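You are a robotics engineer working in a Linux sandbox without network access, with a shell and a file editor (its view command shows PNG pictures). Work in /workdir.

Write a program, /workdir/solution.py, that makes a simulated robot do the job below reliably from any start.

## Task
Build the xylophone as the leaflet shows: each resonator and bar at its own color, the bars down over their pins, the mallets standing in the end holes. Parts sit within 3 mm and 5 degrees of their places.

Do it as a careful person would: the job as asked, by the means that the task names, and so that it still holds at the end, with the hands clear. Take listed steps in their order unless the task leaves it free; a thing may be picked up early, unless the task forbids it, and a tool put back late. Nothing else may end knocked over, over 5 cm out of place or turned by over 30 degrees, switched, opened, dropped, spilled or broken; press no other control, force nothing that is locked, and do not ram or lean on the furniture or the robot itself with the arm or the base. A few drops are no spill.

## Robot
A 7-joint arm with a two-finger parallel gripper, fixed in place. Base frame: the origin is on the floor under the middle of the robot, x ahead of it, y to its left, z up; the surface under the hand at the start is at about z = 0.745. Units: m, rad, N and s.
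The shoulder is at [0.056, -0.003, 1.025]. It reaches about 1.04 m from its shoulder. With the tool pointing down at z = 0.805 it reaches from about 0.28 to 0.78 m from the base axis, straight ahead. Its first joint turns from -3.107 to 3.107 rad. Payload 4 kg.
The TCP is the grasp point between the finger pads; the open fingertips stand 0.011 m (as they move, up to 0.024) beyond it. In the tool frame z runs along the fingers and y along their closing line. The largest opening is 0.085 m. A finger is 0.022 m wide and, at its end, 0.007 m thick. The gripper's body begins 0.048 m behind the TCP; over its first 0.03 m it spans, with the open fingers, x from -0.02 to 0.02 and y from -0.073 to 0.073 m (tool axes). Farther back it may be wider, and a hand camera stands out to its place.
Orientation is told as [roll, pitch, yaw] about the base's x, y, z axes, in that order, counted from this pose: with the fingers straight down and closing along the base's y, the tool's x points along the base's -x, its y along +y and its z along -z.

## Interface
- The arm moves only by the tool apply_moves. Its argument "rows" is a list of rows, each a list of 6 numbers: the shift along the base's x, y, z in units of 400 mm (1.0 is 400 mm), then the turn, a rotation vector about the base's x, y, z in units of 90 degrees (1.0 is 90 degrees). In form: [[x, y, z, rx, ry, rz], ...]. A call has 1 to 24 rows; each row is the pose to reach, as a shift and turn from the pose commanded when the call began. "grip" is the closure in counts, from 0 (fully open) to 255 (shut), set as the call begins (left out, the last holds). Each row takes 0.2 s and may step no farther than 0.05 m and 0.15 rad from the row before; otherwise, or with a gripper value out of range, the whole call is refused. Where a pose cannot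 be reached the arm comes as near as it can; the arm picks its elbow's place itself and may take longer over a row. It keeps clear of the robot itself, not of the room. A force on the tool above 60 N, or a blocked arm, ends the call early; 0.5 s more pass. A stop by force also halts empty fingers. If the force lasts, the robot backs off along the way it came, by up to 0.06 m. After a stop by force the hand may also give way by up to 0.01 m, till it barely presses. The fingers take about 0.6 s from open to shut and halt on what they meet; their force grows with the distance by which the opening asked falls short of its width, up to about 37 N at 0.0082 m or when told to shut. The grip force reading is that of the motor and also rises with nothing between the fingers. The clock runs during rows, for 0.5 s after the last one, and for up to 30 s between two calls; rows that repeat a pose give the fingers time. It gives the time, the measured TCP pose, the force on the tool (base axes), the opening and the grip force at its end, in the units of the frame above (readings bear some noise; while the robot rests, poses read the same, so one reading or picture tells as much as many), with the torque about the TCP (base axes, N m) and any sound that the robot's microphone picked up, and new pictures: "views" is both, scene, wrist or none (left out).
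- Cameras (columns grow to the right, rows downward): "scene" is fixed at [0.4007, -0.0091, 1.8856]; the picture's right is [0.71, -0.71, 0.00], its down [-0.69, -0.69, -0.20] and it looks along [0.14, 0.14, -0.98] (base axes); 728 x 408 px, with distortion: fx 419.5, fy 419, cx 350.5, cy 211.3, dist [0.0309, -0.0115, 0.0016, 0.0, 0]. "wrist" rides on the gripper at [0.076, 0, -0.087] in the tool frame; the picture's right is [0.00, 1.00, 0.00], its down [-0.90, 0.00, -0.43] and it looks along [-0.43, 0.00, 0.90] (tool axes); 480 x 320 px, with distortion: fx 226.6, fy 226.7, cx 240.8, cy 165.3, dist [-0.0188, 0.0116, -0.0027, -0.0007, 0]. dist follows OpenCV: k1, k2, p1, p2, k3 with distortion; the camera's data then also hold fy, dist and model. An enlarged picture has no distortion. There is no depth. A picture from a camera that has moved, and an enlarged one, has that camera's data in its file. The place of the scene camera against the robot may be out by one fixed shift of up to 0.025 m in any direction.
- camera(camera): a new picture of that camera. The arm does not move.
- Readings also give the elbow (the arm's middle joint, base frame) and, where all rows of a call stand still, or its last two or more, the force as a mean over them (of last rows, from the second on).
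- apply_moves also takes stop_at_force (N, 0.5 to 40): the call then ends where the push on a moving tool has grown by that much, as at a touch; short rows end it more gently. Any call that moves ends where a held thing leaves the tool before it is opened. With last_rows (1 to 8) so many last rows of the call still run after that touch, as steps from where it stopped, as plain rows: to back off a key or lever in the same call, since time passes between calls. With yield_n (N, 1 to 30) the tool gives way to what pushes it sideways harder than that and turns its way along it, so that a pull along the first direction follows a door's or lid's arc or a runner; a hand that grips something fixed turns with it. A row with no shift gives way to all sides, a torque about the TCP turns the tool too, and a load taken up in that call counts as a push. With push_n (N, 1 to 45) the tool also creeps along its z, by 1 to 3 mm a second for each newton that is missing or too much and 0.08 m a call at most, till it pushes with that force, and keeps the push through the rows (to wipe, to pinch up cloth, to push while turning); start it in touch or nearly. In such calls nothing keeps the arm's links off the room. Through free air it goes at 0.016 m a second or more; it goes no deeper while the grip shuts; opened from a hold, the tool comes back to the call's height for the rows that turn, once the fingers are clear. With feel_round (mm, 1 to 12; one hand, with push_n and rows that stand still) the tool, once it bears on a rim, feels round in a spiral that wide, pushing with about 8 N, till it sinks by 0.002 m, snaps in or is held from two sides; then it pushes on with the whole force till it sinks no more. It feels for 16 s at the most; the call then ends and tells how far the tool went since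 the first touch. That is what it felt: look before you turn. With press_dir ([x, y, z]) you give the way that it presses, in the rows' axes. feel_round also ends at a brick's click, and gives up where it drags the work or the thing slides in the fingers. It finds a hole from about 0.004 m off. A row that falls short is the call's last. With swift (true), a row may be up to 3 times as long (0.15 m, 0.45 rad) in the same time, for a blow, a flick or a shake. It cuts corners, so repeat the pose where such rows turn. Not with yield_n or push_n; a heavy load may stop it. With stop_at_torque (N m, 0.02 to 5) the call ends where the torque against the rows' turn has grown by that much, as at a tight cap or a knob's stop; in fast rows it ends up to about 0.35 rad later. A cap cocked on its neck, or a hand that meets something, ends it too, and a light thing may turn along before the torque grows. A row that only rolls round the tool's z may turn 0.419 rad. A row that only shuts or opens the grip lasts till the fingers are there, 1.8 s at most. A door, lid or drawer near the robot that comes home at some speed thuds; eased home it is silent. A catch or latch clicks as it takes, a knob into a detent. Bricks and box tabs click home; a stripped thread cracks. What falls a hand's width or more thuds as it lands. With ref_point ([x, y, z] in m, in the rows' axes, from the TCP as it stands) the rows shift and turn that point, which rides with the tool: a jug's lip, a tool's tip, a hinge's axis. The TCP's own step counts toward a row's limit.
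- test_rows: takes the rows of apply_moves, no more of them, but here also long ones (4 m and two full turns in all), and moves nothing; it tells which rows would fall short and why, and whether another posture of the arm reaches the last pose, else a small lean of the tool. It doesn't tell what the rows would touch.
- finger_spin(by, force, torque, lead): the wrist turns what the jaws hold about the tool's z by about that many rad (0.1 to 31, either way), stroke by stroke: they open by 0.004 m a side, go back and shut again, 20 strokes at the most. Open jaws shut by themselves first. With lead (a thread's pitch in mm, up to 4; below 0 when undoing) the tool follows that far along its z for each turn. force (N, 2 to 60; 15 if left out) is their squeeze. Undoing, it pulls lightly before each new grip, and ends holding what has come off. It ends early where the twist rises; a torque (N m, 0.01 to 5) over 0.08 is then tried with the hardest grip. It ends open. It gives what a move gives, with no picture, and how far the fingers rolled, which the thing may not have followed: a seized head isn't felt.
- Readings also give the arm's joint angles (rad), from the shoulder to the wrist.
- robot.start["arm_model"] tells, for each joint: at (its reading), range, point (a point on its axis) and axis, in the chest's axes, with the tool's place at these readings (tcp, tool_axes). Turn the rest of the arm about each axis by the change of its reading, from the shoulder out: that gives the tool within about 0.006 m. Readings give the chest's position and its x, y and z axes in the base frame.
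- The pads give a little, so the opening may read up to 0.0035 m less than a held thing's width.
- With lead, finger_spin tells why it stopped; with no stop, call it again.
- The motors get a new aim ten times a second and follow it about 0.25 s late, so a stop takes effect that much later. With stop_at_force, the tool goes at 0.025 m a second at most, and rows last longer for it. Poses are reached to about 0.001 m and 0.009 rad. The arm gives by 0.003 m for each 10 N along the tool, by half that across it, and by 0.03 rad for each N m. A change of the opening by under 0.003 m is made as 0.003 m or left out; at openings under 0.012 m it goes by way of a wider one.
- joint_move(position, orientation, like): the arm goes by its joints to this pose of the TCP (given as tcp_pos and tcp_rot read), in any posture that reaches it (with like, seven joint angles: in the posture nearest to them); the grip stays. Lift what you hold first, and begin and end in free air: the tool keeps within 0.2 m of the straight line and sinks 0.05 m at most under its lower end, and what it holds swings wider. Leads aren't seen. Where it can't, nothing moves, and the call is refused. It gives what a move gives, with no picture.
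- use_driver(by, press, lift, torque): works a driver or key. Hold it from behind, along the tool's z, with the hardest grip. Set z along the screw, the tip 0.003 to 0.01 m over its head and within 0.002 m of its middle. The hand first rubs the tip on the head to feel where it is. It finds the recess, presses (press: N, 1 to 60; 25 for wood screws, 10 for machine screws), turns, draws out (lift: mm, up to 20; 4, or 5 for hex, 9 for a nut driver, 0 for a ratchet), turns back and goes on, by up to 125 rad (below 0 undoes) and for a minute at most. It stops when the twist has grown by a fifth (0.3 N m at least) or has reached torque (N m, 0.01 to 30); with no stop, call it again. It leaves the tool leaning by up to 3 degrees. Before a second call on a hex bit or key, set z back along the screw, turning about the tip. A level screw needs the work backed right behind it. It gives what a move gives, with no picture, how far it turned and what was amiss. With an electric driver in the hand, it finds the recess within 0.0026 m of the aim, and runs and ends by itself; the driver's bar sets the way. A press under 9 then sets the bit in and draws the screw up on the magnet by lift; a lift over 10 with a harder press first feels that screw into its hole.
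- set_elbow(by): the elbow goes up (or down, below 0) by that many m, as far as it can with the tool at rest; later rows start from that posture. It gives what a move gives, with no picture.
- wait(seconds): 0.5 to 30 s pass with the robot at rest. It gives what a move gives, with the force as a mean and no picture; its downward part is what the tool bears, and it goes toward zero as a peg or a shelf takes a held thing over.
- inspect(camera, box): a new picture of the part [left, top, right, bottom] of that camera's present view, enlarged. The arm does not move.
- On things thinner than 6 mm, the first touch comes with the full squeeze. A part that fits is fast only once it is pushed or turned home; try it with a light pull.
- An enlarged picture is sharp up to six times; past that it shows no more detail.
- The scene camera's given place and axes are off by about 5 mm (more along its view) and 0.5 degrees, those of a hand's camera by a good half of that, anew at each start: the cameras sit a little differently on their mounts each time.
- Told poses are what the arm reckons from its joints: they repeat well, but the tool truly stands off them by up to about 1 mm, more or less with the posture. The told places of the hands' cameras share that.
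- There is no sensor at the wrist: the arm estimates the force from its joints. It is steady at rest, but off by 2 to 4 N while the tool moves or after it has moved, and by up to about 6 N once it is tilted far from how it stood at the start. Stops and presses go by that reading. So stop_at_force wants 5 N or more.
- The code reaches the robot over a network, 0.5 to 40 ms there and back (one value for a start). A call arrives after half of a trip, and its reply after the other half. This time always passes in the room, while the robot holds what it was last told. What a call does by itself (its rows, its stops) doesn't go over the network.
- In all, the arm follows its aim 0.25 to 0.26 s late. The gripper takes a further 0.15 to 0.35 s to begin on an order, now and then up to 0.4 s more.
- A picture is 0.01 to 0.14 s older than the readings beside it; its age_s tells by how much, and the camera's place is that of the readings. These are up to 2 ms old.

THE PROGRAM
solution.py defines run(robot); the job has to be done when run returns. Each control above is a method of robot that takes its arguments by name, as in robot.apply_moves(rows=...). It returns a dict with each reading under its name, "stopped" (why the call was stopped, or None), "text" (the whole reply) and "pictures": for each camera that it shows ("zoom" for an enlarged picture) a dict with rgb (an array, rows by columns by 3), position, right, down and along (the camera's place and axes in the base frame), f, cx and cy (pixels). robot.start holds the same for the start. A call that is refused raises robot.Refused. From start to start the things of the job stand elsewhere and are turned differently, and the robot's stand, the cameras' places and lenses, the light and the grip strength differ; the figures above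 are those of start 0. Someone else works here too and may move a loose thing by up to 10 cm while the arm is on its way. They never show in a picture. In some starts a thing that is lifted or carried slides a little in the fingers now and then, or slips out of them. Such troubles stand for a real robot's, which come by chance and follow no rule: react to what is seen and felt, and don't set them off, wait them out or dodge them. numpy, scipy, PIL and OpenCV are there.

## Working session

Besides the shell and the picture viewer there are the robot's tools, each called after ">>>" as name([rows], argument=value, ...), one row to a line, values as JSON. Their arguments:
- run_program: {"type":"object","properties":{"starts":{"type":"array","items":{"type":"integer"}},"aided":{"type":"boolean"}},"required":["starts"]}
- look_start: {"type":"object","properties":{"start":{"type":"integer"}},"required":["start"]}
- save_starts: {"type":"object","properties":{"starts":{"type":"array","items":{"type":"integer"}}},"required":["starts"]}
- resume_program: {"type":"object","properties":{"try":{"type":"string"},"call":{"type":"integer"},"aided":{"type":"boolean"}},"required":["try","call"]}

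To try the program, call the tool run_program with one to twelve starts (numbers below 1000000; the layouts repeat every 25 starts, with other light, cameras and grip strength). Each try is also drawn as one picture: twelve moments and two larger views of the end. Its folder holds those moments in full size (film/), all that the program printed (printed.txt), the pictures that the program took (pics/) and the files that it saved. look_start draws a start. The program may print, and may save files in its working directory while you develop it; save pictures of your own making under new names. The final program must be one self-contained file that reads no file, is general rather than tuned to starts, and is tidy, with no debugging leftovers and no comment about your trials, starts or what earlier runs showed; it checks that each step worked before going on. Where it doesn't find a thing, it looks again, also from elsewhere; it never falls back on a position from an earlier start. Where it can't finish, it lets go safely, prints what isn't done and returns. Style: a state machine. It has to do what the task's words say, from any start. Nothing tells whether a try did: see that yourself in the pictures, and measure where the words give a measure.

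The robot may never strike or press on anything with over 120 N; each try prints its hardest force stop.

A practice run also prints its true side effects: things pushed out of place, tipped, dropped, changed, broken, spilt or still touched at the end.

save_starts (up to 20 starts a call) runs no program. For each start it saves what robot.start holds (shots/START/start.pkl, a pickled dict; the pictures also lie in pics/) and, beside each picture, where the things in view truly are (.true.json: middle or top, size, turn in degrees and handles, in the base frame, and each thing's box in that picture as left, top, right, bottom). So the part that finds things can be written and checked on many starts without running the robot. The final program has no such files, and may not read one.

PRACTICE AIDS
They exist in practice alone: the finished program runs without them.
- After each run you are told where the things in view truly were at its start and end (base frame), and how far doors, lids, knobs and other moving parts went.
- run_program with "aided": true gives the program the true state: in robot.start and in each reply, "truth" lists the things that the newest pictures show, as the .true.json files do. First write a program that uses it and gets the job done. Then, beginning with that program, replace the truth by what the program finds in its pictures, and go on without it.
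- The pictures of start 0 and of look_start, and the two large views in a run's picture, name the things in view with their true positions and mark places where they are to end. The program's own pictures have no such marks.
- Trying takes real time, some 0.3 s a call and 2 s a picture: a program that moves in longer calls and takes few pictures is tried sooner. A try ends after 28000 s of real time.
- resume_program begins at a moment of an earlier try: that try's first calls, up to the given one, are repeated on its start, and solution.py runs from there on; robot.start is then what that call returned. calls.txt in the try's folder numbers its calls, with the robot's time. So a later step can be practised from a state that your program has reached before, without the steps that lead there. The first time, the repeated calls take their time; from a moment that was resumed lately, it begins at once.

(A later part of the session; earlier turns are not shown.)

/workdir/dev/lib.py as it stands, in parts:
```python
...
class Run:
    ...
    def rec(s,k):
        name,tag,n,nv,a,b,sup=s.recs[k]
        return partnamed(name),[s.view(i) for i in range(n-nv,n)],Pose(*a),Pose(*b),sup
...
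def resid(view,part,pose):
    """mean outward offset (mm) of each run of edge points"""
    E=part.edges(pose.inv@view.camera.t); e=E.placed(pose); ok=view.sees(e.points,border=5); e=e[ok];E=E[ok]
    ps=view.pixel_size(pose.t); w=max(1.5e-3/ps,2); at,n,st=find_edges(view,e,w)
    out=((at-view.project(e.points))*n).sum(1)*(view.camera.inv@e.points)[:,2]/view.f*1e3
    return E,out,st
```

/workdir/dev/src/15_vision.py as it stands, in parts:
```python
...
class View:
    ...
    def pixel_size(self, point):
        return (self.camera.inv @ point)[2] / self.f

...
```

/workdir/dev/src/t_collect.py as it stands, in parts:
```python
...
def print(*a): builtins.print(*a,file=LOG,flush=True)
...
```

```bash
cd /workdir/dev; cat src/40_parts.py
```

```text
# ================================================================ the parts
TRAY_Z = TABLE_Z + TRAY_HEIGHT
ALL_ROUND = [flat((0, 0, 0), angle) for angle in np.arange(0, 360, 15) * DEG]
END_FOR_END = [Pose(), flat((0, 0, 0), np.pi)]


@dataclass
class Grip:
    """Where the tool stands in a part's axes; only an exact grip will do to mount the part."""
    pose: Pose
    width: float
    opening: float
    cost: float
    exact: bool


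def pinch(point, width, play, cost, exact=True, beyond=0.0, pitch=0, roll=0, heading=0):
    """A grip with the fingertips `beyond` a point; the angles are in degrees."""
    R = turn(EX, roll * DEG) @ turn(EY, pitch * DEG) @ down(heading * DEG)
    tcp = np.array(point) + (beyond - tip_depth(width)) * R[:, 2]
    return Grip(Pose(tcp, R), width, width + 2 * play, cost, exact)


class Part:
    """A piece of the kit: its shape, how it is found, how it is gripped and where it belongs.

    `pose` is where it was last seen, `seat` its pose in the frame once it is mounted, `tip` the
    point that meets its place first and `entry` how far it goes down from there. `spins` are the
    turns that leave it the same, `rests` the ways it may lie on the table, best first.
    """
    name, note = "", None
    spins, rests, sight, straightness = [Pose()], [], 0.26, 0.7 * DEG

    def __init__(self):
        self.pose = self.seat = None
        self.setbacks = 0

    def solids(self, pose=None):
        return [box.placed(pose or self.pose) for box in self.boxes]

    def corners(self, pose=None):
        return np.concatenate([box.corners() for box in self.solids(pose)])

    def likeness(self, views, pose):
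        """How much of its outline has its paint."""
        if self.note is None:
            return 1.0
        masks = [view.covered_by(self.solids(pose)) * view.clear for view in views]
        painted = sum((mask * view.paints[self.note]).sum() for mask, view in zip(masks, views) if mask.any())
        return min(2 * painted / max(sum(mask.sum() for mask in masks), 1), 1.0)

    def variants(self, pose):
        """Starts for a fit where the pose is known only roughly."""
        return [pose]

    def settled(self, pose, views):
        """The measured pose, put right by what is known of how the part lies."""
        return pose

    def disorder(self, pose):
        """The index of the rest that is nearest to a pose."""
        return int(np.argmax([rest.R[2, 2] * pose.R[2, 2] - abs(rest.R[2, 2]) / 2 for rest in self.rests] or [0]))


class Resonator(Part):
    """Its origin is the middle of the open end; z points out of it."""
    HEIGHTS = (0.080, 0.071, 0.063, 0.059, 0.053, 0.047, 0.041, 0.039)
    COLLAR, COLLAR_HEIGHT, BODY, BORE = 0.016, 0.010, 0.0125, 0.0103
    spins = ALL_ROUND

    def __init__(self, note):
        super().__init__()
        self.note, self.name, self.height = note, f"{COLOURS[note]} resonator", self.HEIGHTS[note]
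        self.boxes = [Box.spanning((-0.9 * r, -0.9 * r, -depth), (0.9 * r, 0.9 * r, 0))
                      for r, depth in ((self.COLLAR, self.COLLAR_HEIGHT), (self.BODY, self.height))]
        self.tip, self.entry = -self.height * EZ, self.height - self.COLLAR_HEIGHT
        self.rests = [Pose(self.height * EZ), Pose((self.height / 2, 0, self.COLLAR), turn(EY, np.pi / 2)),
                      Pose(R=turn(EY, np.pi))]

    def edges(self, eye):
        neck, foot = -self.COLLAR_HEIGHT, -self.height
        body = [wall(eye, self.BODY, foot, neck - 2 * MM, 8)]
        collar = [wall(eye, self.COLLAR, neck, 0, 3)]
        steep = unit(eye)[2]
        if steep > 0.25:
            collar.append(Edges.joined([circle(0 * EZ, self.COLLAR, 28),
                                        circle(0 * EZ, self.BORE, 20, hole=True)], one_face=True))
        else:
            collar.append(rim(eye, self.COLLAR, 0, -1, 10))
        if steep < -0.25:
            body.append(circle(foot * EZ, self.BODY, 28))
            collar = [clear_of_disc(piece, eye, self.BODY + 2 * MM, foot) for piece in collar]
        else:
            body.append(rim(eye, self.BODY, foot, 1, 12))
            body = [clear_of_disc(piece, eye, self.COLLAR + 1 * MM, neck) for piece in body]
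        return Edges.joined(collar + body)

    def guesses(self, survey):
        def paint(view):
            return view.paints[self.note]

        def light(view):
            return stands_out(view.value, 21, 0.5)

        mouth = [(paint, ring_pattern((-1, self.COLLAR))),
                 (light, ring_pattern((self.BORE + MM, self.COLLAR - MM), (-1, self.BORE - MM)))]
        foot = [(paint, ring_pattern((-1, self.BODY), (self.COLLAR + 2 * MM, self.COLLAR + 7 * MM)))]
        side = [(paint, slab_pattern(self.height / 2, 0.0135))]
        for ground in (TRAY_Z, TABLE_Z):
            yield from survey.search(mouth, ground + self.height, 0.018)
            for pose in survey.search(foot, ground + self.height, 0.024):
                yield pose @ Pose(-self.height * EZ) @ self.rests[2]
        for pose in survey.search(side, TABLE_Z + 0.018, 0.056, np.arange(0, 180, 10) * DEG):
            for spin in END_FOR_END:
                yield pose @ spin @ self.rests[1].shifted(-(self.COLLAR + 2 * MM) * EZ)

    def leeway(self, pose):
        return leeway(5, 2, 2, 0) if abs(pose.R[2, 2]) > 0.7 else np.r_[[5 * MM] * 3, 6 * DEG, 6 * DEG, 0]

    def settled(self, pose, views):
        axis = pose.R[:, 2]
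        if abs(axis[2]) > np.cos(4 * DEG):
            return Pose(pose.t, self.rests[0 if axis[2] > 0 else 2].R)
        return Pose(pose.t, turn(EZ, bearing(axis)) @ turn(EY, pose.tilt))

    def grips(self):
        collar, body = 2 * self.COLLAR, 2 * self.BODY
        yield pinch(-0.0085 * EZ, collar, 0.006, 0)
        yield pinch(-0.0085 * EZ, collar, 0.003, 1)
        yield pinch(self.tip + 0.015 * EZ, body, 0.007, 1, False, pitch=180)
        for side in (-1, 1):
            yield pinch(-0.006 * EZ, collar, 0.005, 2, pitch=15 * side)
            yield pinch(-max(self.height / 2, 0.023) * EZ, body, 0.007, 1, False, 0.007, 90 * side)
            for pitch in (55, 65):
                yield pinch(-0.005 * EZ, collar, 0.006, pitch / 20, False, 0.0085, pitch * side)
            for pitch in (125, 135):
                yield pinch(self.tip + 0.011 * EZ, body, 0.007, 2, False, 0.007, pitch * side)

    def seats(self, mounted):
        return [Pose((NOTE_X[self.note], 0, self.COLLAR_HEIGHT), spin.R) for spin in self.spins]


class Slat(Part):
    """A long part with a flat top, gripped across its width."""

    def variants(self, pose):
        return [pose @ Pose(R=turn(EX, roll * DEG)) for roll in (0, -18, 18)]

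    def settled(self, pose, views):
        return flat(pose.t, pose.yaw) if pose.tilt < 2.5 * DEG else pose

    def slat_grips(self, bottom, width, play, offsets, headings):
        for offset, pitch, roll, heading, raised in product(
                offsets, (0, -15, 15, -30, 30, -45, 45), (0, -10, 10), headings, (0, 0.003)):
            height = bottom + 0.0025 + raised + 0.011 * abs(np.sin(pitch * DEG))
            cost = abs(offset) / 0.015 + (pitch / 15) ** 2 + abs(roll) / 5 + raised / 0.002
            exact = roll == 0 and abs(pitch) <= 30 and abs(offset) < 0.03
            yield pinch((offset, 0, height), width, play, cost, exact, 0, pitch, roll, heading)


class Bar(Slat):
    """Its origin is its middle; x points to the top of its letter and z out of that face."""
    LENGTHS = (0.180, 0.170, 0.160, 0.156, 0.147, 0.139, 0.131, 0.128)
    WIDTH, THICKNESS, HOLE = 0.026, 0.013, 0.003

    def __init__(self, note):
        super().__init__()
        self.note, self.name = note, f"{COLOURS[note]} bar"
        self.half = np.array([self.LENGTHS[note], self.WIDTH, self.THICKNESS]) / 2
        self.boxes = [Box(Pose(), self.half)]
        top = self.half[2] * EZ
        self.tip, self.entry, self.rests = -top, Rail.PIN_HEIGHT, [Pose(top)]
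        self.face = Edges.joined([oblong(top, self.half, (20, 7)),
                                  *(circle(top + side * RAIL_Y * EX, self.HOLE, 10, hole=True)
                                    for side in (-1, 1))], one_face=True)

    def edges(self, eye):
        return Edges.joined([self.face, flanks(eye, self.half, self.half[2], -self.half[2], (14, 5))])

    def guesses(self, survey):
        top = [(lambda view: view.paints[self.note], slab_pattern(*self.half[:2]))]
        for pose in survey.search(top, TRAY_Z + 0.011, self.half[0] + 0.014, np.arange(0, 180, 3) * DEG,
                                  apart=0.05):
            yield pose.shifted(self.tip)

    def leeway(self, pose):
        return np.r_[5 * MM, 5 * MM, 5 * MM, 10 * DEG, 3 * DEG, 3 * DEG]

    def settled(self, pose, views):
        pose = super().settled(pose, views)
        return pose if sum(self.upright(view, pose) for view in views) >= 0 else pose @ END_FOR_END[1]

    def upright(self, view, pose):
        """How much better the letter reads with its top toward x than the other way round."""
        def cropped(ink):
            x, y, width, height = cv2.boundingRect(np.uint8(ink > 0.5))
            return cv2.resize(ink[y:y + height + 1, x:x + width + 1], (12, 20), interpolation=cv2.INTER_AREA)

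        field = grid_on(pose @ Pose(-self.tip), (0.017, 0.010), 0.25 * MM)
        if not view.sees(field[::20, ::17]).all():
            return 0.0
        patch = view.read(view.project(field), view.lab).transpose(1, 0, 2)[::-1, ::-1]
        ink = np.linalg.norm(patch - np.median(patch, axis=(0, 1)), axis=2)
        glyph = cv2.putText(np.zeros((90, 90), np.float32), LETTERS[self.note], (10, 75),
                            cv2.FONT_HERSHEY_SIMPLEX, 2.5, 1.0, 12)
        seen, glyph = cropped(ink / max(np.percentile(ink, 97), 1)), cropped(glyph)
        return float(np.mean(seen * (glyph - glyph[::-1, ::-1]))) / view.pixel_size(pose.t) ** 2 * MM ** 2

    def grips(self):
        return self.slat_grips(-self.half[2], self.WIDTH, 0.004, (0, -0.025, 0.025, -0.048, 0.048), (0, 180))

    def seats(self, mounted):
        front, back = sorted((rail.seat @ (NOTE_X[self.note] * np.sign(rail.seat.R[0, 0]) * EX)
                              for rail in mounted if isinstance(rail, Rail)), key=lambda pin: pin[1])
        return [flat([*(front + back)[:2] / 2, Rail.HEIGHT + self.half[2]], bearing(back - front))]


class Rail(Slat):
    """Its origin is the middle of the felt; x runs along it and z along the pins."""
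    HALF, FELT_HALF = (0.1665, 0.0075), (0.154, 0.006)
    HEIGHT, FELT, PIN, PIN_HEIGHT, HOLE = 0.013, 0.002, 0.00175, 0.020, 0.0035
    name, spins, sight, straightness = "pin rail", END_FOR_END, 0.42, 0.4 * DEG
    tip, entry, rests = -HEIGHT * EZ, DOWEL_HEIGHT, [Pose(HEIGHT * EZ)]

    def __init__(self):
        super().__init__()
        long, wide = self.HALF
        self.boxes = [Box.spanning((-long, -wide, -self.HEIGHT), (long, wide, 0))]
        self.boxes += [Box.spanning((x - self.PIN, -self.PIN, 0), (x + self.PIN, self.PIN, self.PIN_HEIGHT))
                       for x in NOTE_X]
        self.felt = oblong(0 * EZ, self.FELT_HALF, (32, 5))
        self.holes = [circle(side * DOWEL_X * EX - self.FELT * EZ, self.HOLE, 8, hole=True) for side in (-1, 1)]

    def edges(self, eye):
        pins = [wall(eye, self.PIN, 3 * MM, self.PIN_HEIGHT - 3 * MM, 3, x * EX) for x in NOTE_X]
        return Edges.joined([self.felt, *self.holes, *pins,
                             flanks(eye, self.HALF, -self.FELT, -self.HEIGHT, (20, 3))])

    def guesses(self, survey):
        felt = [(lambda view: stands_out(view.value * (1 - view.saturation), 15, 0.3),
                 slab_pattern(*self.FELT_HALF))]
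        return survey.search(felt, TRAY_Z + 0.011, 0.17, np.arange(0, 180, 1.5) * DEG)

    def leeway(self, pose):
        return np.r_[6 * MM, 5 * MM, 5 * MM, 10 * DEG, 2 * DEG, 2 * DEG]

    def grips(self):
        return self.slat_grips(-self.HEIGHT, 2 * self.HALF[1], 0.005, (0, -0.02, 0.02), (0,))

    def seats(self, mounted):
        taken = [np.sign(part.seat.t[1]) for part in mounted if isinstance(part, Rail)]
        return [Pose((0, side * RAIL_Y, self.HEIGHT), spin.R)
                for side in (1, -1) if side not in taken for spin in self.spins]


class Mallet(Part):
    """Its origin is the middle of its head; z points away from the shaft."""
    HEAD, SHAFT, LENGTH = 0.013, 0.0037, 0.177
    name, spins, sight = "mallet", ALL_ROUND, 0.22
    tip, entry = -LENGTH * EZ, 0.025

    def __init__(self):
        super().__init__()
        self.boxes = [Box(Pose(), np.full(3, 0.85 * self.HEAD)),
                      Box.spanning((-self.SHAFT, -self.SHAFT, -self.LENGTH), (self.SHAFT, self.SHAFT, 0))]

    def edges(self, eye):
        facing = Pose(R=swing(EZ, unit(eye)))
        share = self.HEAD / np.linalg.norm(eye)
        head = circle(self.HEAD * share * EZ, self.HEAD * np.sqrt(1 - share ** 2), 32).placed(facing)
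        shaft = wall(eye, self.SHAFT, -0.78 * self.LENGTH, -self.HEAD, 14)
        aside = np.linalg.norm(np.cross(unit(eye - shaft.points), shaft.points), axis=1)
        return Edges.joined([head, shaft[aside > self.HEAD + 2 * MM]])

    def guesses(self, survey):
        head = [(lambda view: -stands_out(view.value, 61, 0.6),
                 ring_pattern((-1, self.HEAD), (self.HEAD + 2 * MM, self.HEAD + 7 * MM)))]
        return survey.search(head, TRAY_Z + self.LENGTH, 0.022, count=5)

    def leeway(self, pose):
        return leeway(5, 4, 3, 0)

    def grips(self):
        return [pinch(0 * EZ, 2 * self.HEAD, 0.008, (pitch / 12) ** 2, True, 0.010, pitch)
                for pitch in (0, -12, 12, -24, 24)]

    def seats(self, mounted):
        taken = [np.sign(part.seat.t[0]) for part in mounted if isinstance(part, Mallet)]
        return [Pose((side * END_HOLE_X, 0, self.LENGTH - self.entry), spin.R)
                for side in [side for side in (-1, 1) if side not in taken][:1] for spin in self.spins]
```

```bash
cd /workdir/dev; cat src/50_scene.py src/60_plan.py
```

```text
# ================================================================ the scene
class Scene:
    """What is known of the table: the frame, the parts, and what else stands there."""

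    def __init__(self):
        self.frame = None
        self.steps = [[Resonator(n) for n in range(4)], [Resonator(n) for n in range(4, 8)],
                      [Rail(), Rail()], [Bar(n) for n in range(4)], [Bar(n) for n in range(4, 8)],
                      [Mallet(), Mallet()]]
        self.parts = [part for step in self.steps for part in step]
        self.fixtures = []
        self.bare = np.zeros((0, 3))

    @property
    def mounted(self):
        return [part for part in self.parts if part.seat]

    @property
    def loose(self):
        return [part for part in self.parts if not part.seat]

    def set_frame(self, pose):
        self.frame = pose
        for part in self.mounted:
            part.pose = pose @ part.seat

    def frame_box(self):
        long, wide = FRAME_HALF
        return Box.spanning((-long, -wide, -DECK_HEIGHT), (long, wide, 0)).placed(self.frame)

    def obstacles(self, without=None):
        table = Box.spanning((-2, -2, 0), (2, 2, TABLE_Z))
        return [table, self.frame_box(), *self.fixtures,
                *(box for part in self.parts if part.pose and part is not without for box in part.solids())]

    def frame_edges(self):
        """The deck's marks that no bar covers, and the faces of the bars."""
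        bars = [part for part in self.mounted if isinstance(part, Bar)]
        free = [note for note in range(8) if all(bar.note != note for bar in bars)]
        return Edges.joined([mark_edges(free), *(bar.face.placed(bar.seat) for bar in bars)])

    def screens(self, without=None):
        """What may hide something else."""
        return [box.grown(-0.3 * MM) for part in self.parts if part.pose and part is not without
                for box in part.solids()]

    def fit_frame(self, view, starts, sigma):
        edges = self.frame_edges()
        return best_fit([view], lambda eye: edges, starts, sigma, 3 * MM, self.screens(), enough=0.7)

    def search(self, survey, part):
        """Looks for a part in a survey; True where it is found."""
        ample = 1.5 * len(part.edges(np.array([0.1, 0.1, 0.4])).points)

        def merit(found):
            return found.support * part.likeness(survey.views, found.pose) * min(found.count / ample, 1)

        fits = [fit(survey.views, part.edges, start, part.leeway(start), 4 * MM)
                for guess in part.guesses(survey) if part.likeness(survey.views, guess) > 0.2
                for start in part.variants(guess)]
        best = max(fits, key=merit, default=None)
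        part.pose = part.settled(best.pose, survey.views) if best and merit(best) > 0.35 else None
        log("  search", part.name, best and (round(best.support, 2), best.count, round(merit(best), 2), best.pose))  #D
        if part.pose:
            survey.pass_over([box.grown(3 * MM) for box in part.solids()])
        return part.pose is not None

    def take_in(self, views):
        """Finds the fixtures and all loose parts in views of the whole table."""
        known = [self.frame_box(), *(box for part in self.mounted for box in part.solids())]
        survey = Survey(views, self.frame @ Pose((0, 0.02, 0)), (0.62, 0.40), known)
        self.read_table(survey)
        for kind in (Bar, Rail, Mallet, Resonator):
            for part in self.loose:
                if isinstance(part, kind):
                    self.search(survey, part)

    def read_table(self, survey):
        """Finds the trays, the leaflet and the bare table by their colours."""
        def leaflet(x, y):
            foot = np.abs(x) < LEAFLET_HALF
            return contrast(foot & (np.abs(y - 0.01) < 0.01), foot & (np.abs(y + 0.012) < 0.012))

        def tray(x, y):
            out = np.maximum(np.abs(x) - TRAY_HALF[0], np.abs(y) - TRAY_HALF[1])
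            return contrast((out < 0) * (1 + 2 * (out > -0.012)), np.abs(out - 0.008) < 0.006)

        lining = oblong(0 * EZ, TRAY_HALF, (30, 20))
        trays = [fit(survey.views, lambda eye: lining, pose, leeway(5, 0, 0, 2), 4 * MM).pose
                 for pose in survey.search([(lambda view: view.grey(0.17, 0.55), tray)], TRAY_Z, 0.22,
                                           np.arange(0, 180, 2) * DEG, apart=0.2)]
        self.fixtures = [Box(pose.shifted(-TRAY_HEIGHT * EZ), np.r_[np.add(TRAY_HALF, 3 * MM), TRAY_HEIGHT])
                         for pose in trays]
        behind = Survey(survey.views, self.frame @ Pose((0, 0.26, 0)), (0.62, 0.17))
        for foot in behind.search([(lambda view: view.grey(0.5, 1.03), leaflet)], TABLE_Z, 0.22,
                                  np.arange(-50, 51, 2) * DEG, count=1):
            sheet = Box.spanning((-LEAFLET_HALF - 0.02, 0, -0.02), (LEAFLET_HALF + 0.02, 0.1, LEAFLET_HEIGHT))
            self.fixtures.append(sheet.placed(foot @ Pose(R=turn(EX, -LEAFLET_LEAN))))
        bare = np.uint8(survey.plan(lambda view: view.wooden, TABLE_Z) > 0.45)
        room = cv2.distanceTransform(bare, cv2.DIST_L2, 5) * survey.STEP
        self.bare = np.dstack([survey.grid[..., :2], room])[::5, ::5].reshape(-1, 3)


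# ================================================================ planning
@dataclass
class Transfer:
    """A way to take a part (as turned by `spin`) and set it down at `goal`; `seat` is that goal
    in the frame's axes, or None where the part is only set down to be gripped anew."""
    grip: Grip
    spin: Pose
    goal: Pose
    seat: Pose
    cost: float


def backed_off(tool, distance):
    """The pose raised within the plane of the finger pads."""
    closing = tool.R[:, 1]
    return tool.shifted(distance * unit(EZ - closing[2] * closing))


def effort(tool, grip, rise, obstacles):
    """What it costs to come down to a pose with open fingers; infinite where that can't be done."""
    path = [backed_off(tool, share * rise) for share in (0, 0.5, 1)]
    if not (in_reach(path[0]) and in_reach(path[2])):
        return np.inf
    points, margins = hand_points(round(grip.opening / MM))
    points = points + (tip_depth(grip.width) - tip_depth(grip.opening)) * EZ
    cost = (wrist_angles(tool)[1] / (100 * DEG)) ** 2
    for pose, wanted in zip(path, (0.003, 0.006, 0.006)):
        room = clearance(pose @ points, obstacles, margins, enough=0.015)
        if room < 0.8 * MM:
            return np.inf
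        cost += max(wanted - room, 0) / (2 * MM)
    return cost


def best_transfer(part, pose, goals, obstacles, mounting):
    """The cheapest transfer to one of the goals, each given as (cost, pose, seat)."""
    best = None
    least = min((cost for cost, _, _ in goals), default=np.inf)
    for grip in sorted(part.grips(), key=lambda grip: grip.cost):
        if best and grip.cost + least >= best.cost:
            break
        if mounting and not grip.exact:
            continue
        takes = [(effort(tool, grip, HOVER, obstacles), spin) for spin in part.spins
                 for tool in [pose @ spin @ grip.pose] if gripping(tool)]
        take, spin = min(takes, key=lambda entry: entry[0], default=(np.inf, None))
        rise = HOVER / 2 + (part.entry if mounting else 0)
        for cost, goal, seat in sorted(goals, key=lambda entry: entry[0]):
            cost += grip.cost + take
            if cost >= (best.cost if best else np.inf):
                break
            if gripping(goal @ grip.pose):
                cost += effort(goal @ grip.pose, grip, rise, obstacles)
                if cost < (best.cost if best else np.inf):
                    best = Transfer(grip, spin, goal, seat, cost)
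    return best


def gripping(tool):
    """Whether the fingers point downward and close across a roughly level line."""
    return tool.R[2, 2] < -0.3 and abs(tool.R[2, 1]) < 0.6


def stopovers(scene, part, rest):
    """Goals on the bare table, best in front of the frame, for a part to lie in one of its rests."""
    spots = scene.bare[scene.bare[:, 2] > 0.045]
    wish = scene.frame @ np.array([0, -0.18, 0])
    costs = np.linalg.norm(spots[:, :2] - wish[:2], axis=1) / 0.05 + np.maximum(0.08 - spots[:, 2], 0) / 0.02
    others = scene.obstacles(part)[1:]
    bare, chosen = cKDTree(scene.bare[:, :2]), []
    for index in np.argsort(costs):
        if len(chosen) < 6 and all(np.linalg.norm(spots[index, :2] - spots[other, :2]) > 0.05 for other in chosen):
            chosen.append(index)
    goals = []
    for index, spin in product(chosen, ALL_ROUND[::2]):
        goal = flat([*spots[index, :2], TABLE_Z], scene.frame.yaw) @ spin @ rest
        body = np.concatenate([box.surface(0.02) for box in part.solids(goal)])
        if scene.bare[bare.query(body[:, :2])[1], 2].min() > 0.015 and clearance(body, others) > 0.02:
            goals.append((costs[index], goal, None))
    return goals


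def plan_transfer(scene, part, pose=None, foresight=True):
    """The next transfer toward the part's seat: straight there, or by way of the table."""
    pose, obstacles = pose or part.pose, scene.obstacles(part)
    seats = [(0.0, scene.frame @ seat, seat) for seat in part.seats(scene.mounted)]
    transfer = best_transfer(part, pose, seats, obstacles, True)
    for rest in part.rests[:part.disorder(pose) + foresight] if not transfer else []:
        goals = stopovers(scene, part, rest)
        for _ in range(8):
            transfer = best_transfer(part, pose, goals, obstacles, False)
            if not transfer:
                break
            if not foresight or plan_transfer(scene, part, part.settled(transfer.goal, []), False):
                return transfer
            goals = [entry for entry in goals if entry[1] is not transfer.goal]
            transfer = None
    return transfer


def plan_path(start, target, points, margins, obstacles):
    """Rows to the target by the lowest way over the obstacles."""
    best, most = None, -np.inf
    for rise in np.arange(0, 0.34, 0.03):
        z = min(start.t[2], target.t[2]) + rise
        up, over = (within_reach(pose.shifted((z - pose.t[2]) * EZ)) if z > pose.t[2] else pose
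                    for pose in (start, target))
        across = [within_reach(pose) for pose in between(up, over)[:-1]] + [over]
        descent = between(over, target) if over is not target else []
        room = np.inf
        for pose in across + descent:
            aside = min(np.linalg.norm((pose.t - end.t)[:2]) + 0.2 * np.linalg.norm(rotvec(pose.R @ end.R.T))
                        for end in (start, target))
            room = min(room, clearance(pose @ points, obstacles, margins) - min(0.002 + aside / 2, 0.02))
        if room > most + 1 * MM:
            best, most = [up] * (up is not start) + across + descent, room
        if room > 0:
            break
    log("  path", len(best), "room", most / MM, "top", max(p.t[2] for p in best)) if most < 0 else None  #D
    return chain(start, *((pose, 0.045) for pose in best), twist=0.14)
```

```bash
cd /workdir/dev; cat src/70_build.py; cat lib.py v.py loose.py
```

```text
# ================================================================ the job
class State(Enum):
    FIND_FRAME = auto()
    CALIBRATE = auto()
    SURVEY = auto()
    CHOOSE = auto()
    LOCATE = auto()
    PICK = auto()
    MOUNT = auto()
    SET_DOWN = auto()
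    CHECK = auto()
    RECOVER = auto()
    REVIEW = auto()
    PARK = auto()
    END = auto()


# Where the survey looks, in the frame's axes, and the hand's heading from the frame's back.
SURVEY_STOPS = ((-0.33, -0.07, 90), (-0.30, -0.16, 0), (-0.32, 0.08, 0), (-0.10, 0.20, 0), (0, -0.14, 0),
                (0.30, -0.16, 0), (0.33, 0.06, 0), (0.30, 0.16, -90), (0.36, -0.07, -90))


class Builder:
    """The state machine; each state's method does its work and names the next state."""
    PATIENCE = 8

    def __init__(self, robot):
        self.arm, self.scene = Arm(robot), Scene()
        self.part = self.transfer = None
        self.held = None
        self.surveys = self.setbacks = 0

    def run(self):
        state = State.FIND_FRAME
        while state is not State.END:
            log("%.0f %.0f" % (self.arm.reading["time_s"], time.process_time()), state.name, self.part and self.part.name)  #D
            try:
                state = getattr(self, state.name.lower())()
            except (Setback, self.arm.robot.Refused) as setback:
                log("SETBACK", self.part and self.part.name, setback)  #D
                self.setbacks += 1
                state = State.END if state is State.PARK else State.RECOVER

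    # ------------------------------------------------------------ moving and measuring
    def travel(self, target, gap=None, settle=2):
        """Goes to a pose, over whatever stands in the way."""
        points, margins = hand_points(round(max(self.arm.gap, gap or 0) / MM))
        if self.held:
            load = np.concatenate([box.surface(0.012) for box in self.part.solids(self.held)])
            points, margins = np.vstack([points, load]), np.r_[margins, np.zeros(len(load))]
        obstacles = self.scene.obstacles(self.part if self.held else None)
        self.arm.run(plan_path(self.arm.aim, target, points, margins, obstacles), gap, settle)

    def go_to_see(self, point, heading, distance, lean=0.0, sides=(0.0,), gap=None):
        """Goes to the first vantage on a point that leaves the hand clear of everything."""
        points, margins = hand_points(round(max(self.arm.gap, gap or 0) / MM))
        obstacles = self.scene.obstacles()
        for farther, aside in product(np.arange(0, 0.2, 0.04), sides):
            tool = self.arm.vantage(point, heading, distance + farther, lean, aside)
            if clearance(tool @ points, obstacles, margins) > 0.025:
                break
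        self.travel(tool, gap)

    def measure(self, views, starts, sigma, axes=None):
        part = self.part
        found = best_fit(views, part.edges, starts, sigma, 3 * MM, self.scene.screens(part), axes, enough=0.7)
        RECS.append((part.name, "held" if self.held else "rest", len(PICS), len(views), starts[0], found.pose, found.support))  #D
        return found

    def follow_frame(self, view):
        """Measures the frame in a view, so that what is held can be set against it."""
        found = self.scene.fit_frame(view, around(self.scene.frame, 4 * MM), leeway(2, 0.7, 0.1, 0.5))
        log("  frame", found.support, found.count, self.scene.frame.inv @ found.pose)  #D
        if found.support < 0.55:
            raise Setback("the frame is not where it was")
        self.scene.set_frame(found.pose)

    def follow_held(self, view):
        """Measures how the part sits in the fingers."""
        expected = view.tool @ self.held
        starts = [expected] + [expected.shifted(view.tool.R @ shift * MM)
                               for shift in ((4, 0, 0), (-4, 0, 0), (0, 0, 4), (8, 0, 0), (-8, 0, 0))]
        sigma = np.r_[3 * MM, 1 * MM, 1.5 * MM, 2 * DEG, 3 * DEG, 1.5 * DEG]
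        found = self.measure([view], starts, sigma, view.tool.R)
        log("  held", found.support, found.count, (view.tool.R.T @ (found.pose.t - expected.t)) / MM, view.tool.R.T @ rotvec(found.pose.R @ expected.R.T) / DEG)  #D
        if found.support < 0.4:
            raise Setback("the part is not in the fingers as it was")
        self.held, self.part.pose = view.tool.inv @ found.pose, found.pose

    def holding(self):
        return abs(self.arm.gap - self.transfer.grip.width) < 0.0055

    def let_go(self):
        """Opens the fingers and draws them up off the part."""
        self.arm.grip(self.transfer.grip.opening)
        self.held = None
        self.arm.run(chain(self.arm.aim, (backed_off(self.arm.aim, 0.02), 0.01),
                           (within_reach(backed_off(self.arm.aim, HOVER)), 0.03)))

    # ------------------------------------------------------------ finding things
    def find_frame(self):
        arm, scene = self.arm, self.scene
        score, hint = search_frame(arm.look_from_above(), np.array([0.35, 0, 0]), 0.8)
        hints = [hint.t] * (score > 0.35)
        if scene.frame is None:
            arm.unfold(bearing(hint.t - SHOULDER) if hints else 0.0)
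        for spot in hints + [SHOULDER * EX + 0.52 * level(angle * DEG) + DECK_Z * EZ for angle in (0, -45, 45)]:
            for _ in range(2):
                arm.move(within_reach(arm.aim.shifted(EZ * max(1.05 - arm.aim.t[2], 0))),
                         arm.vantage(spot, bearing(spot - SHOULDER), 0.34, 10 * DEG))
                view = arm.look()
                score, guess = search_frame(view, spot)
                scene.set_frame(guess)
                found = scene.fit_frame(view, around(guess, 4 * MM), leeway(5, 5, 0, 2))
                log("  seek", score, found.support, found.count, found.pose)  #D
                if found.support > 0.7 and found.count > 150:
                    scene.set_frame(found.pose)
                    return State.CALIBRATE if arm.mount is arm.told_mount else State.SURVEY
                if score < 0.35:
                    break
                spot = guess.t
        scene.frame = None
        return State.PARK

    def calibrate(self):
        """Finds how the camera truly sits on the hand, from five views of the frame."""
        arm, frame = self.arm, self.scene.frame
        deck = Box(frame, np.array([*DECK_HALF, 0])).corners()
        tools, sightings = [], []
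        for along, twist, lean in ((-0.1, 0, 17), (0, 80, 0), (0, 0, 0), (0, -80, 0), (0.1, 0, 17)):
            R = down(frame.yaw + (90 + twist) * DEG, frame.R[:, 0] * lean * DEG)
            arm.move(within_reach(Pose(frame @ (along * EX) - 0.15 * R[:, 2], R)), settle=4)
            view = arm.look(deck)
            found = self.scene.fit_frame(view, around(frame, 5 * MM, 10 * MM, 15 * MM), leeway(5, 4, 0, 2))
            found = self.scene.fit_frame(view, [found.pose], leeway(5, 5, 2, 2))
            if found.support < 0.7:
                raise Setback("the frame is not where it was")
            tools.append(view.tool)
            sightings.append(view.camera.inv @ found.pose)
        mount, frame, worst = calibrate(arm.told_mount, tools, sightings, frame)
        log("  calibrated", worst / MM, (arm.told_mount.inv @ mount).t / MM, frame)  #D
        if worst > 2 * MM:
            raise Setback("the views of the frame disagree")
        arm.mount, self.scene.frame = mount, frame
        return State.SURVEY

    def survey(self):
        """Looks over the whole table, from other places each time."""
        arm, frame = self.arm, self.scene.frame
        shift = 0.07 * level(2.4 * self.surveys) * (self.surveys > 0)
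        self.surveys += 1
        arm.move(within_reach(arm.aim.shifted(EZ * max(1.07 - arm.aim.t[2], 0))), gap=0.085, settle=0)
        views = []
        for along, across, twist in SURVEY_STOPS:
            point = frame @ (np.array([along, across, -DECK_HEIGHT]) + shift)
            arm.move(arm.vantage(point, frame.yaw + (90 + twist) * DEG, 0.45, (25 if across > 0.18 else 8) * DEG))
            views.append(arm.look_ahead())
        self.scene.take_in(views)
        if any(part.pose is None for part in self.scene.parts) and self.surveys < 2:
            return State.SURVEY
        return State.CHOOSE

    def choose(self):
        """Picks the next part in the leaflet's order."""
        waiting = next(filter(None, ([part for part in step if not part.seat] for step in self.scene.steps)), None)
        if not waiting:
            return State.REVIEW
        self.part = min(waiting, key=lambda part: part.setbacks // 3)
        if self.part.setbacks >= self.PATIENCE:
            return State.PARK
        if self.part.pose is None:
            self.part.setbacks += 2
            return State.SURVEY
        return State.LOCATE

    def locate(self):
        """Looks at the part from near by, plans its transfer and hovers over it."""
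        arm, scene, part = self.arm, self.scene, self.part
        transfer = plan_transfer(scene, part)
        middle = part.pose @ (part.tip / 2 * isinstance(part, Resonator))
        heading = (heading_and_lean(part.pose @ transfer.spin @ transfer.grip.pose)[0] if transfer
                   else bearing(middle - SHOULDER))
        inward = np.sign(np.cross(level(heading), middle - SHOULDER)[2])
        self.go_to_see(middle, heading, part.sight, sides=(inward * 20 * DEG, -inward * 20 * DEG),
                       gap=max(transfer.grip.opening, 0.05) if transfer else 0.085)
        aside = arm.look(np.vstack([box.grown(0.012).corners() for box in part.solids()]))
        starts = [start for pose in around(part.pose, 4 * MM) for start in part.variants(pose)]
        found = self.measure([aside], starts, part.leeway(part.pose))
        log("  aside", found.support, found.count, part.pose.inv @ found.pose)  #D
        if found.support < 0.45 or part.likeness([aside], found.pose) < 0.3:
            raise Setback("the part is not where it was")
        part.pose = part.settled(found.pose, [aside])
        for _ in range(3):
            transfer = self.transfer = plan_transfer(scene, part)
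            if not transfer:
                raise Setback("there is no way to grip the part")
            hover = backed_off(part.pose @ transfer.spin @ transfer.grip.pose, HOVER)
            log("  plan", transfer.cost, transfer.grip.pose, "seat" if transfer.seat else transfer.goal, "tool", hover, heading_and_lean(hover)[0] / DEG)  #D
            self.travel(hover, transfer.grip.opening, settle=3)
            above = arm.look(np.vstack([box.grown(0.006).corners() for box in part.solids()]))
            found = self.measure([aside, above], part.variants(part.pose), part.leeway(part.pose))
            latest = self.measure([above], [found.pose], leeway(1, 0.3, 0.3, 0.5))
            log("  above", found.support, latest.support, latest.count, part.pose.inv @ latest.pose, latest.pose)  #D
            if latest.support < 0.45:
                raise Setback("the part is not where it was")
            before, part.pose = part.pose, part.settled(latest.pose, [aside, above])
            if np.linalg.norm(rotvec(before.R.T @ part.pose.R)) < 5 * DEG:
                break
        return State.PICK

    # ------------------------------------------------------------ handling
    def pick(self):
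        arm, part, grip = self.arm, self.part, self.transfer.grip
        part.pose = part.pose @ self.transfer.spin
        tool = part.pose @ grip.pose
        arm.creep((backed_off(tool, HOVER - 0.01), 0.005), (tool, 0.005))
        short = np.linalg.norm(arm.tool.t - tool.t)
        if short > 2.5 * MM:
            raise Setback("the fingers met something on their way down")
        arm.grip(grip.width - 0.009)
        log("  gripped", arm.gap / MM, arm.reading["grip_force"], (arm.tool.t - tool.t) / MM, arm.reading["contact_force"])  #D
        if not self.holding():
            raise Setback("the fingers did not close on the part")
        self.held = arm.tool.inv @ part.pose
        self.held.t[1] -= (self.held @ grip.pose.t)[1]
        lifted = within_reach(arm.aim.shifted(HOVER * EZ))
        arm.run(chain(arm.aim, (arm.aim.shifted(0.01 * EZ), 0.005), (lifted, 0.015)), settle=0)
        return State.MOUNT if self.transfer.seat else State.SET_DOWN

    def aligned(self, goal, lift, turning):
        """The tool pose that brings the held part's tip over that of its goal."""
        part, aim = self.part, self.arm.aim
        R = np.eye(3)
        if turning:
            R = goal.R @ part.pose.R.T if len(part.spins) < 3 else swing(part.pose.R[:, 2], goal.R[:, 2])
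        return Pose(goal @ part.tip + lift * EZ + R @ (aim.t - part.pose @ part.tip), R @ aim.R)

    def mount(self):
        """Carries the part over its seat, lines it up by sight and lowers it."""
        arm, scene, part, seat = self.arm, self.scene, self.part, self.transfer.seat
        self.travel((scene.frame @ seat).shifted((part.entry + HOVER / 2) * EZ) @ self.held.inv, settle=3)
        lift = part.entry + 0.005
        for attempt in range(6):
            goal = scene.frame @ seat
            deck = Box(scene.frame @ Pose(seat.t * EX), np.array([0.065, 0.032, 0])).corners()
            view = arm.look(np.vstack([deck, part.corners(arm.tool @ self.held)]))
            part.pose = view.tool @ self.held
            self.follow_frame(view)
            self.follow_held(view)
            goal = scene.frame @ seat
            miss = np.linalg.norm((part.pose @ part.tip - goal @ part.tip)[:2])
            target = self.aligned(goal, lift, True)
            twist = np.linalg.norm(rotvec(target.R @ arm.aim.R.T))
            log("  align", (goal.R.T @ (part.pose @ part.tip - goal @ part.tip)) / MM, goal.R.T @ rotvec(target.R @ arm.aim.R.T) / DEG)  #D
            straight = twist < part.straightness or attempt > 2
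            if attempt and straight and miss < 1 * MM:
                break
            arm.run(chain(arm.aim, (self.aligned(goal, lift, not straight), 0.012), twist=0.05), settle=3)
        over, home = (self.aligned(goal, height, False) for height in (lift - 0.001, -0.0007))
        inside = self.aligned(goal, part.entry - 0.004, False)
        near = self.aligned(goal, 0.003, False)
        arm.run([over], settle=1)
        arm.creep((inside, 0.0015), (near, 0.005), (home, 0.0015))
        short = arm.tool.t[2] - home.t[2]
        log("  lowered", short / MM, arm.reading["contact_force"], arm.gap / MM)  #D
        if short > 2.5 * MM:
            raise Setback("the part did not go home")
        self.let_go()
        part.pose = goal
        return State.CHECK

    def set_down(self):
        """Sets the part on the table, to take it anew."""
        arm, part, goal = self.arm, self.part, self.transfer.goal
        self.travel(goal.shifted(HOVER / 2 * EZ) @ self.held.inv, settle=3)
        self.follow_held(arm.look(part.corners(arm.tool @ self.held)))
        arm.creep((self.aligned(goal, 0.012, True), 0.005))
        arm.creep((arm.aim.shifted(-0.016 * EZ), 0.0015), force=5.0)
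        part.pose = part.settled(arm.tool @ self.held, [])
        log("  set down", goal.inv @ part.pose, arm.reading["contact_force"])  #D
        self.let_go()
        part.setbacks += 1
        return State.LOCATE

    def check(self):
        """Sees that the part sits at its place."""
        arm, scene, part, seat = self.arm, self.scene, self.part, self.transfer.seat
        deck = Box(scene.frame @ Pose(seat.t * EX), np.array([0.065, 0.032, 0])).corners()
        view = arm.look(np.vstack([deck, part.corners()]))
        self.follow_frame(view)
        goal = scene.frame @ seat
        found = self.measure([view], [goal, goal.shifted(4 * MM * EZ)], leeway(1.5, 2, 1, 1))
        off = goal.inv @ found.pose
        log("  check", found.support, found.count, off)  #D
        part.pose = found.pose
        if found.support < 0.4 or np.linalg.norm(off.t) > 2.5 * MM or off.tilt > 4 * DEG:
            raise Setback("the part does not sit at its place")
        part.seat = scene.frame.inv @ found.pose
        return State.CHOOSE

    def recover(self):
        return State.PARK

    def review(self):
        return State.PARK

    def park(self):
        arm = self.arm
        arm.move(within_reach(arm.aim.shifted(EZ * max(1.1 - arm.aim.t[2], 0))))
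        ahead = bearing(arm.aim.t - SHOULDER)
        arm.move(Pose(SHOULDER * EX + 0.32 * level(ahead) + 1.12 * EZ, down(ahead)))
        return State.END


def run(robot):
    global LOGF  #D
    LOGF = open("log.txt", "w")  #D
    builder = Builder(robot)
    try:  #D
        builder.run()  #DD
    finally:  #D
        plain = lambda x: (x.t, x.R) if isinstance(x, Pose) else x  #D
        pickle.dump(dict(pics=[tuple(map(plain, p)) for p in PICS], recs=[tuple(map(plain, p)) for p in RECS]), open("dev.pkl", "wb"))  #D
    undone = [part.name for part in builder.scene.loose]
    print("Not mounted: " + ", ".join(undone) if undone else "The xylophone is built.")
import pickle,glob,sys,time,os
import numpy as np,cv2
SRC=sorted(glob.glob('/workdir/dev/src/[0-9]*.py'))
for _f in SRC: exec(compile(open(_f).read(),_f,'exec'))
np.set_printoptions(precision=2,suppress=True,linewidth=150)
def mkview(v):
    return View(v,Pose(*v['cam']),Pose(*v['tool']),v.get('gap',.085))
def survey(s,run='010'):
    d=pickle.load(open(f'/workdir/runs/{run if s else "009"}_start{s}/survey.pkl','rb'))
    return [mkview(v) for v in d['views']],Pose(*d['F']),d['truth']
SETS=[0,2,3,7,12,13,17,18,20,1,6,16,21]
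def show(im,f='a'): cv2.imwrite(f'/workdir/pics/{f}.png',np.ascontiguousarray(im[:,:,::-1]))
def tile(ims,n):
    ims=list(ims)
    while len(ims)%n: ims.append(ims[0]*0)
    return np.vstack([np.hstack(ims[i:i+n]) for i in range(0,len(ims),n)])
def overlay(view,pts,k=2,col=(0,255,0),im=None):
    if im is None: im=cv2.resize(view.rgb,None,fx=k,fy=k,interpolation=cv2.INTER_CUBIC)
    for p in view.project(np.atleast_2d(pts)):
        if np.all(np.abs(p)<3000): cv2.circle(im,tuple(np.round(((p+.5)*k-.5)*16).astype(int)),14,col,-1,cv2.LINE_AA,4)
    return im
import json
def rundir(r): return glob.glob(f'/workdir/runs/{r}*')[0] if '_' not in r else f'/workdir/runs/{r}'
class Run:
    def __init__(s,r):
        s.dir=rundir(r); d=pickle.load(open(s.dir+'/dev.pkl','rb')); s.pics,s.recs=d['pics'],d['recs']
        s.files=sorted(glob.glob(s.dir+'/pics/*_zoom.png'),key=lambda f:int(os.path.basename(f).split('_')[0]))[-len(s.pics):]
    def view(s,i):
        f=s.files[i]; P=json.load(open(f[:-4]+'.json')); P['rgb']=cv2.imread(f)[:,:,::-1].copy()
        cam,tool,gap=s.pics[i]
        return View(P,Pose(*cam),Pose(*tool) if tool else None,gap)
    def rec(s,k):
        name,tag,n,nv,a,b,sup=s.recs[k]
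        return partnamed(name),[s.view(i) for i in range(n-nv,n)],Pose(*a),Pose(*b),sup
def partnamed(name): return [p for p in Scene().parts if p.name==name][0]
def showfit(view,part,pose,k=1.5):
    e=part.edges(pose.inv@view.camera.t).placed(pose); e=e[view.sees(e.points,border=5)]
    im=cv2.resize(view.rgb,None,fx=k,fy=k,interpolation=cv2.INTER_CUBIC)
    if len(e.points):
        w=max(1e-3/view.pixel_size(pose.t),2); at,n,st=find_edges(view,e,w); miss=((view.project(e.points)-at)*n).sum(1)
        good=(st>.5)&(np.abs(miss)<w/2)
        if good.any(): overlay(view,e.points[good],k,(0,255,0),im)
        if (~good).any(): overlay(view,e.points[~good],k,(0,200,255),im)
    return im
def resid(view,part,pose):
    """mean outward offset (mm) of each run of edge points"""
    E=part.edges(pose.inv@view.camera.t); e=E.placed(pose); ok=view.sees(e.points,border=5); e=e[ok];E=E[ok]
    ps=view.pixel_size(pose.t); w=max(1.5e-3/ps,2); at,n,st=find_edges(view,e,w)
    out=((at-view.project(e.points))*n).sum(1)*(view.camera.inv@e.points)[:,2]/view.f*1e3
    return E,out,st
from lib import *
R=Run(sys.argv[1]); ims=[]
for k in map(int,sys.argv[2:]):
    p,V,a,b,sup=R.rec(k); im=showfit(V[-1],p,b); cv2.putText(im,'%d %s %.2f'%(k,p.name,sup),(5,18),0,.6,(255,255,255),2); ims.append(im)
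im=tile(ims,min(len(ims),2 if len(ims)<5 else 3))
show(im if im.shape[1]<1600 else cv2.resize(im,None,fx=.72,fy=.72,interpolation=cv2.INTER_AREA))
_m=Builder.measure
def _measure(self,*a,**k):
    f=_m(self,*a,**k); log('    true support',f.support); f.support=max(f.support,.5); return f
Builder.measure=_measure
```

```bash
cd /workdir/dev; cat ../runs/012_start5/log.txt; cat > t5.py <<'E'
from lib import *
R=Run(sys.argv[1])
for k in map(int,sys.argv[2:]):
    p,V,a,b,sup=R.rec(k); v=V[-1]
    E,out,st=resid(v,p,b); print(k,p.name,'px mm %.2f'%(v.pixel_size(b.t)*1e3))
    key=[(f,round(np.hypot(*q[:2])*1e3,1),round(q[2]*1e3) if abs(al[2])<.5 else 'wall') for f,q,al in zip(E.face,E.points,E.along)]
    for kk in sorted(set(key),key=str):
        m=np.array([x==kk for x in key])&(st>.5)
        if m.any(): print('  ',kk,m.sum(),'%.2f +- %.2f'%(np.median(out[m]),np.std(out[m])))
E
python3 t5.py 012 0 2 3 4; ls ../runs/012_start5; cat ../runs/012_start5/printed.txt | head
```

```text
0 0 FIND_FRAME None
  seek 0.76 1.00 224 <565.5 -3.7 832.2 y-85.2 t0.0>
13 4 CALIBRATE None
  calibrated 0.77 [-1.9, 0.8, 2.2] <562.4 -0.9 830.4 y-84.9 t0.0>
32 5 SURVEY None
  search red bar 0.89 267 0.89 <492.7 332.8 761.6 y91.4 t1.8>
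  search orange bar 0.90 230 0.90 <618.9 328.0 761.1 y91.2 t2.6>
  search yellow bar 0.93 166 0.93 <358.5 337.3 762.7 y-85.2 t3.0>
  search green bar 0.89 228 0.89 <576.5 335.0 760.9 y91.3 t0.6>
  search teal bar 0.97 254 0.97 <450.5 323.8 761.4 y91.3 t1.6>
  search blue bar 0.98 232 0.98 <660.7 336.9 760.9 y91.2 t1.9>
  search purple bar 0.95 238 0.95 <534.6 325.9 760.8 y91.4 t0.6>
  search pink bar 0.98 231 0.98 <408.5 330.8 761.2 y91.5 t1.0>
  search pin rail 0.95 401 0.95 <504.3 -371.5 769.8 y-0.0 t2.0>
  search pin rail 0.91 403 0.91 <504.2 -417.6 769.7 y0.0 t2.3>
  search mallet 0.64 143 0.64 <624.3 -255.5 932.3 y-85.0 t1.8>
  search mallet 0.54 134 0.54 <624.0 -310.8 933.2 y-84.9 t0.4>
  search red resonator 0.82 212 0.82 <485.7 -311.6 835.8 y-84.9 t0.8>
  search orange resonator 0.76 215 0.76 <427.2 -255.7 825.9 y-84.9 t1.1>
  search yellow resonator 0.78 274 0.78 <543.5 -311.5 819.2 y-84.9 t2.0>
  search green resonator 0.83 216 0.83 <369.5 -255.9 814.7 y-85.0 t1.2>
  search teal resonator 0.81 140 0.81 <427.7 -311.7 808.8 y-85.0 t1.5>
  search blue resonator 0.83 292 0.83 <543.4 -255.5 801.9 y-85.0 t2.8>
  search purple resonator 0.75 153 0.75 <369.3 -311.7 796.5 y-84.9 t1.0>
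  search pink resonator 0.78 297 0.77 <485.2 -255.6 793.8 y-84.9 t0.8>
58 29 CHOOSE None
58 29 LOCATE red resonator
    true support 0.67
  aside 0.67 74 <-0.1 -0.2 -0.3 y-0.0 t2.9>
  plan 0.76 <-0.0 -0.0 14.4 y0.0 t180.0> seat tool <485.5 -311.8 899.9 y-30.0 t180.0> -30.00
    true support 0.54
    true support 0.53
  above 0.54 0.53 76 <0.4 0.2 0.6 y0.0 t0.9> <486.0 -311.6 836.1 y0.0 t0.9>
85 30 PICK red resonator
  gripped 32.80 20.30 [0.2, 0.3, 0.2] [1.1, 0.0, 2.7]
92 30 MOUNT red resonator
  frame 1.00 83 <0.6 -0.0 0.4 y-0.0 t0.0>
    true support 0.71
  held 0.71 76 [0.4, 0.6, 1.6] [-0.2, -0.3, -0.0]
  align [-1.0, 0.9, 93.6] [0.3, -0.3, -0.0]
  frame 1.00 67 <0.1 0.1 0.1 y0.0 t0.0>
    true support 0.69
  held 0.69 76 [-0.3, -0.0, 0.5] [-0.0, 0.1, -0.0]
  align [0.1, -0.4, 74.5] [0.3, -0.2, -0.0]
  lowered 0.66 [1.4, 0.1, 3.8] 32.80
107 30 CHECK red resonator
  frame 0.90 59 <-0.7 0.4 -0.0 y0.0 t0.0>
    true support 0.50
  check 0.50 76 <1.5 0.4 2.8 y0.0 t0.5>
SETBACK red resonator the part does not sit at its place
107 30 RECOVER red resonator
107 30 PARK red resonator
0 red resonator px mm 0.27
   (np.int64(0), np.float64(16.0), 'wall') 3 0.11 +- 0.04
   (np.int64(1), np.float64(16.0), 'wall') 3 1.02 +- 0.03
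   (np.int64(2), np.float64(10.3), 0) 20 -0.50 +- 0.36
   (np.int64(2), np.float64(16.0), 0) 26 -0.01 +- 0.36
   (np.int64(3), np.float64(12.5), 'wall') 4 0.34 +- 0.13
   (np.int64(4), np.float64(12.5), 'wall') 4 0.62 +- 0.03
   (np.int64(5), np.float64(12.5), -80) 12 -0.17 +- 0.27
2 red resonator px mm 0.23
   (np.int64(0), np.float64(16.0), 'wall') 3 0.72 +- 0.01
   (np.int64(1), np.float64(16.0), 'wall') 3 0.11 +- 0.01
   (np.int64(2), np.float64(10.3), 0) 20 -0.62 +- 0.26
   (np.int64(2), np.float64(16.0), 0) 25 0.05 +- 0.34
   (np.int64(3), np.float64(12.5), 'wall') 5 0.04 +- 0.06
   (np.int64(4), np.float64(12.5), 'wall') 5 0.21 +- 0.12
   (np.int64(5), np.float64(12.5), -80) 12 -0.93 +- 0.55
3 red resonator px mm 0.25
   (np.int64(0), np.float64(16.0), 'wall') 3 0.04 +- 0.24
   (np.int64(1), np.float64(16.0), 'wall') 3 -0.15 +- 0.36
   (np.int64(2), np.float64(10.3), 0) 20 -0.75 +- 0.08
   (np.int64(2), np.float64(16.0), 0) 25 -0.06 +- 0.11
   (np.int64(3), np.float64(12.5), 'wall') 6 -0.02 +- 0.03
   (np.int64(4), np.float64(12.5), 'wall') 6 0.00 +- 0.02
   (np.int64(5), np.float64(12.5), -80) 12 -0.02 +- 0.04
4 red resonator px mm 0.24
   (np.int64(0), np.float64(16.0), 'wall') 3 -0.22 +- 0.17
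   (np.int64(1), np.float64(16.0), 'wall') 3 -0.12 +- 0.35
   (np.int64(2), np.float64(10.3), 0) 20 -0.80 +- 0.08
   (np.int64(2), np.float64(16.0), 0) 24 0.02 +- 0.17
   (np.int64(3), np.float64(12.5), 'wall') 6 0.01 +- 0.05
   (np.int64(4), np.float64(12.5), 'wall') 6 0.02 +- 0.05
   (np.int64(5), np.float64(12.5), -80) 12 0.00 +- 0.03
calls.txt
dev.pkl
film
film.png
log.txt
pics
printed.txt
solution.py
Not mounted: red resonator, orange resonator, yellow resonator, green resonator, teal resonator, blue resonator, purple resonator, pink resonator, pin rail, pin rail, red bar, orange bar, yellow bar, green bar, teal bar, blue bar, purple bar, pink bar, mallet, mallet
```

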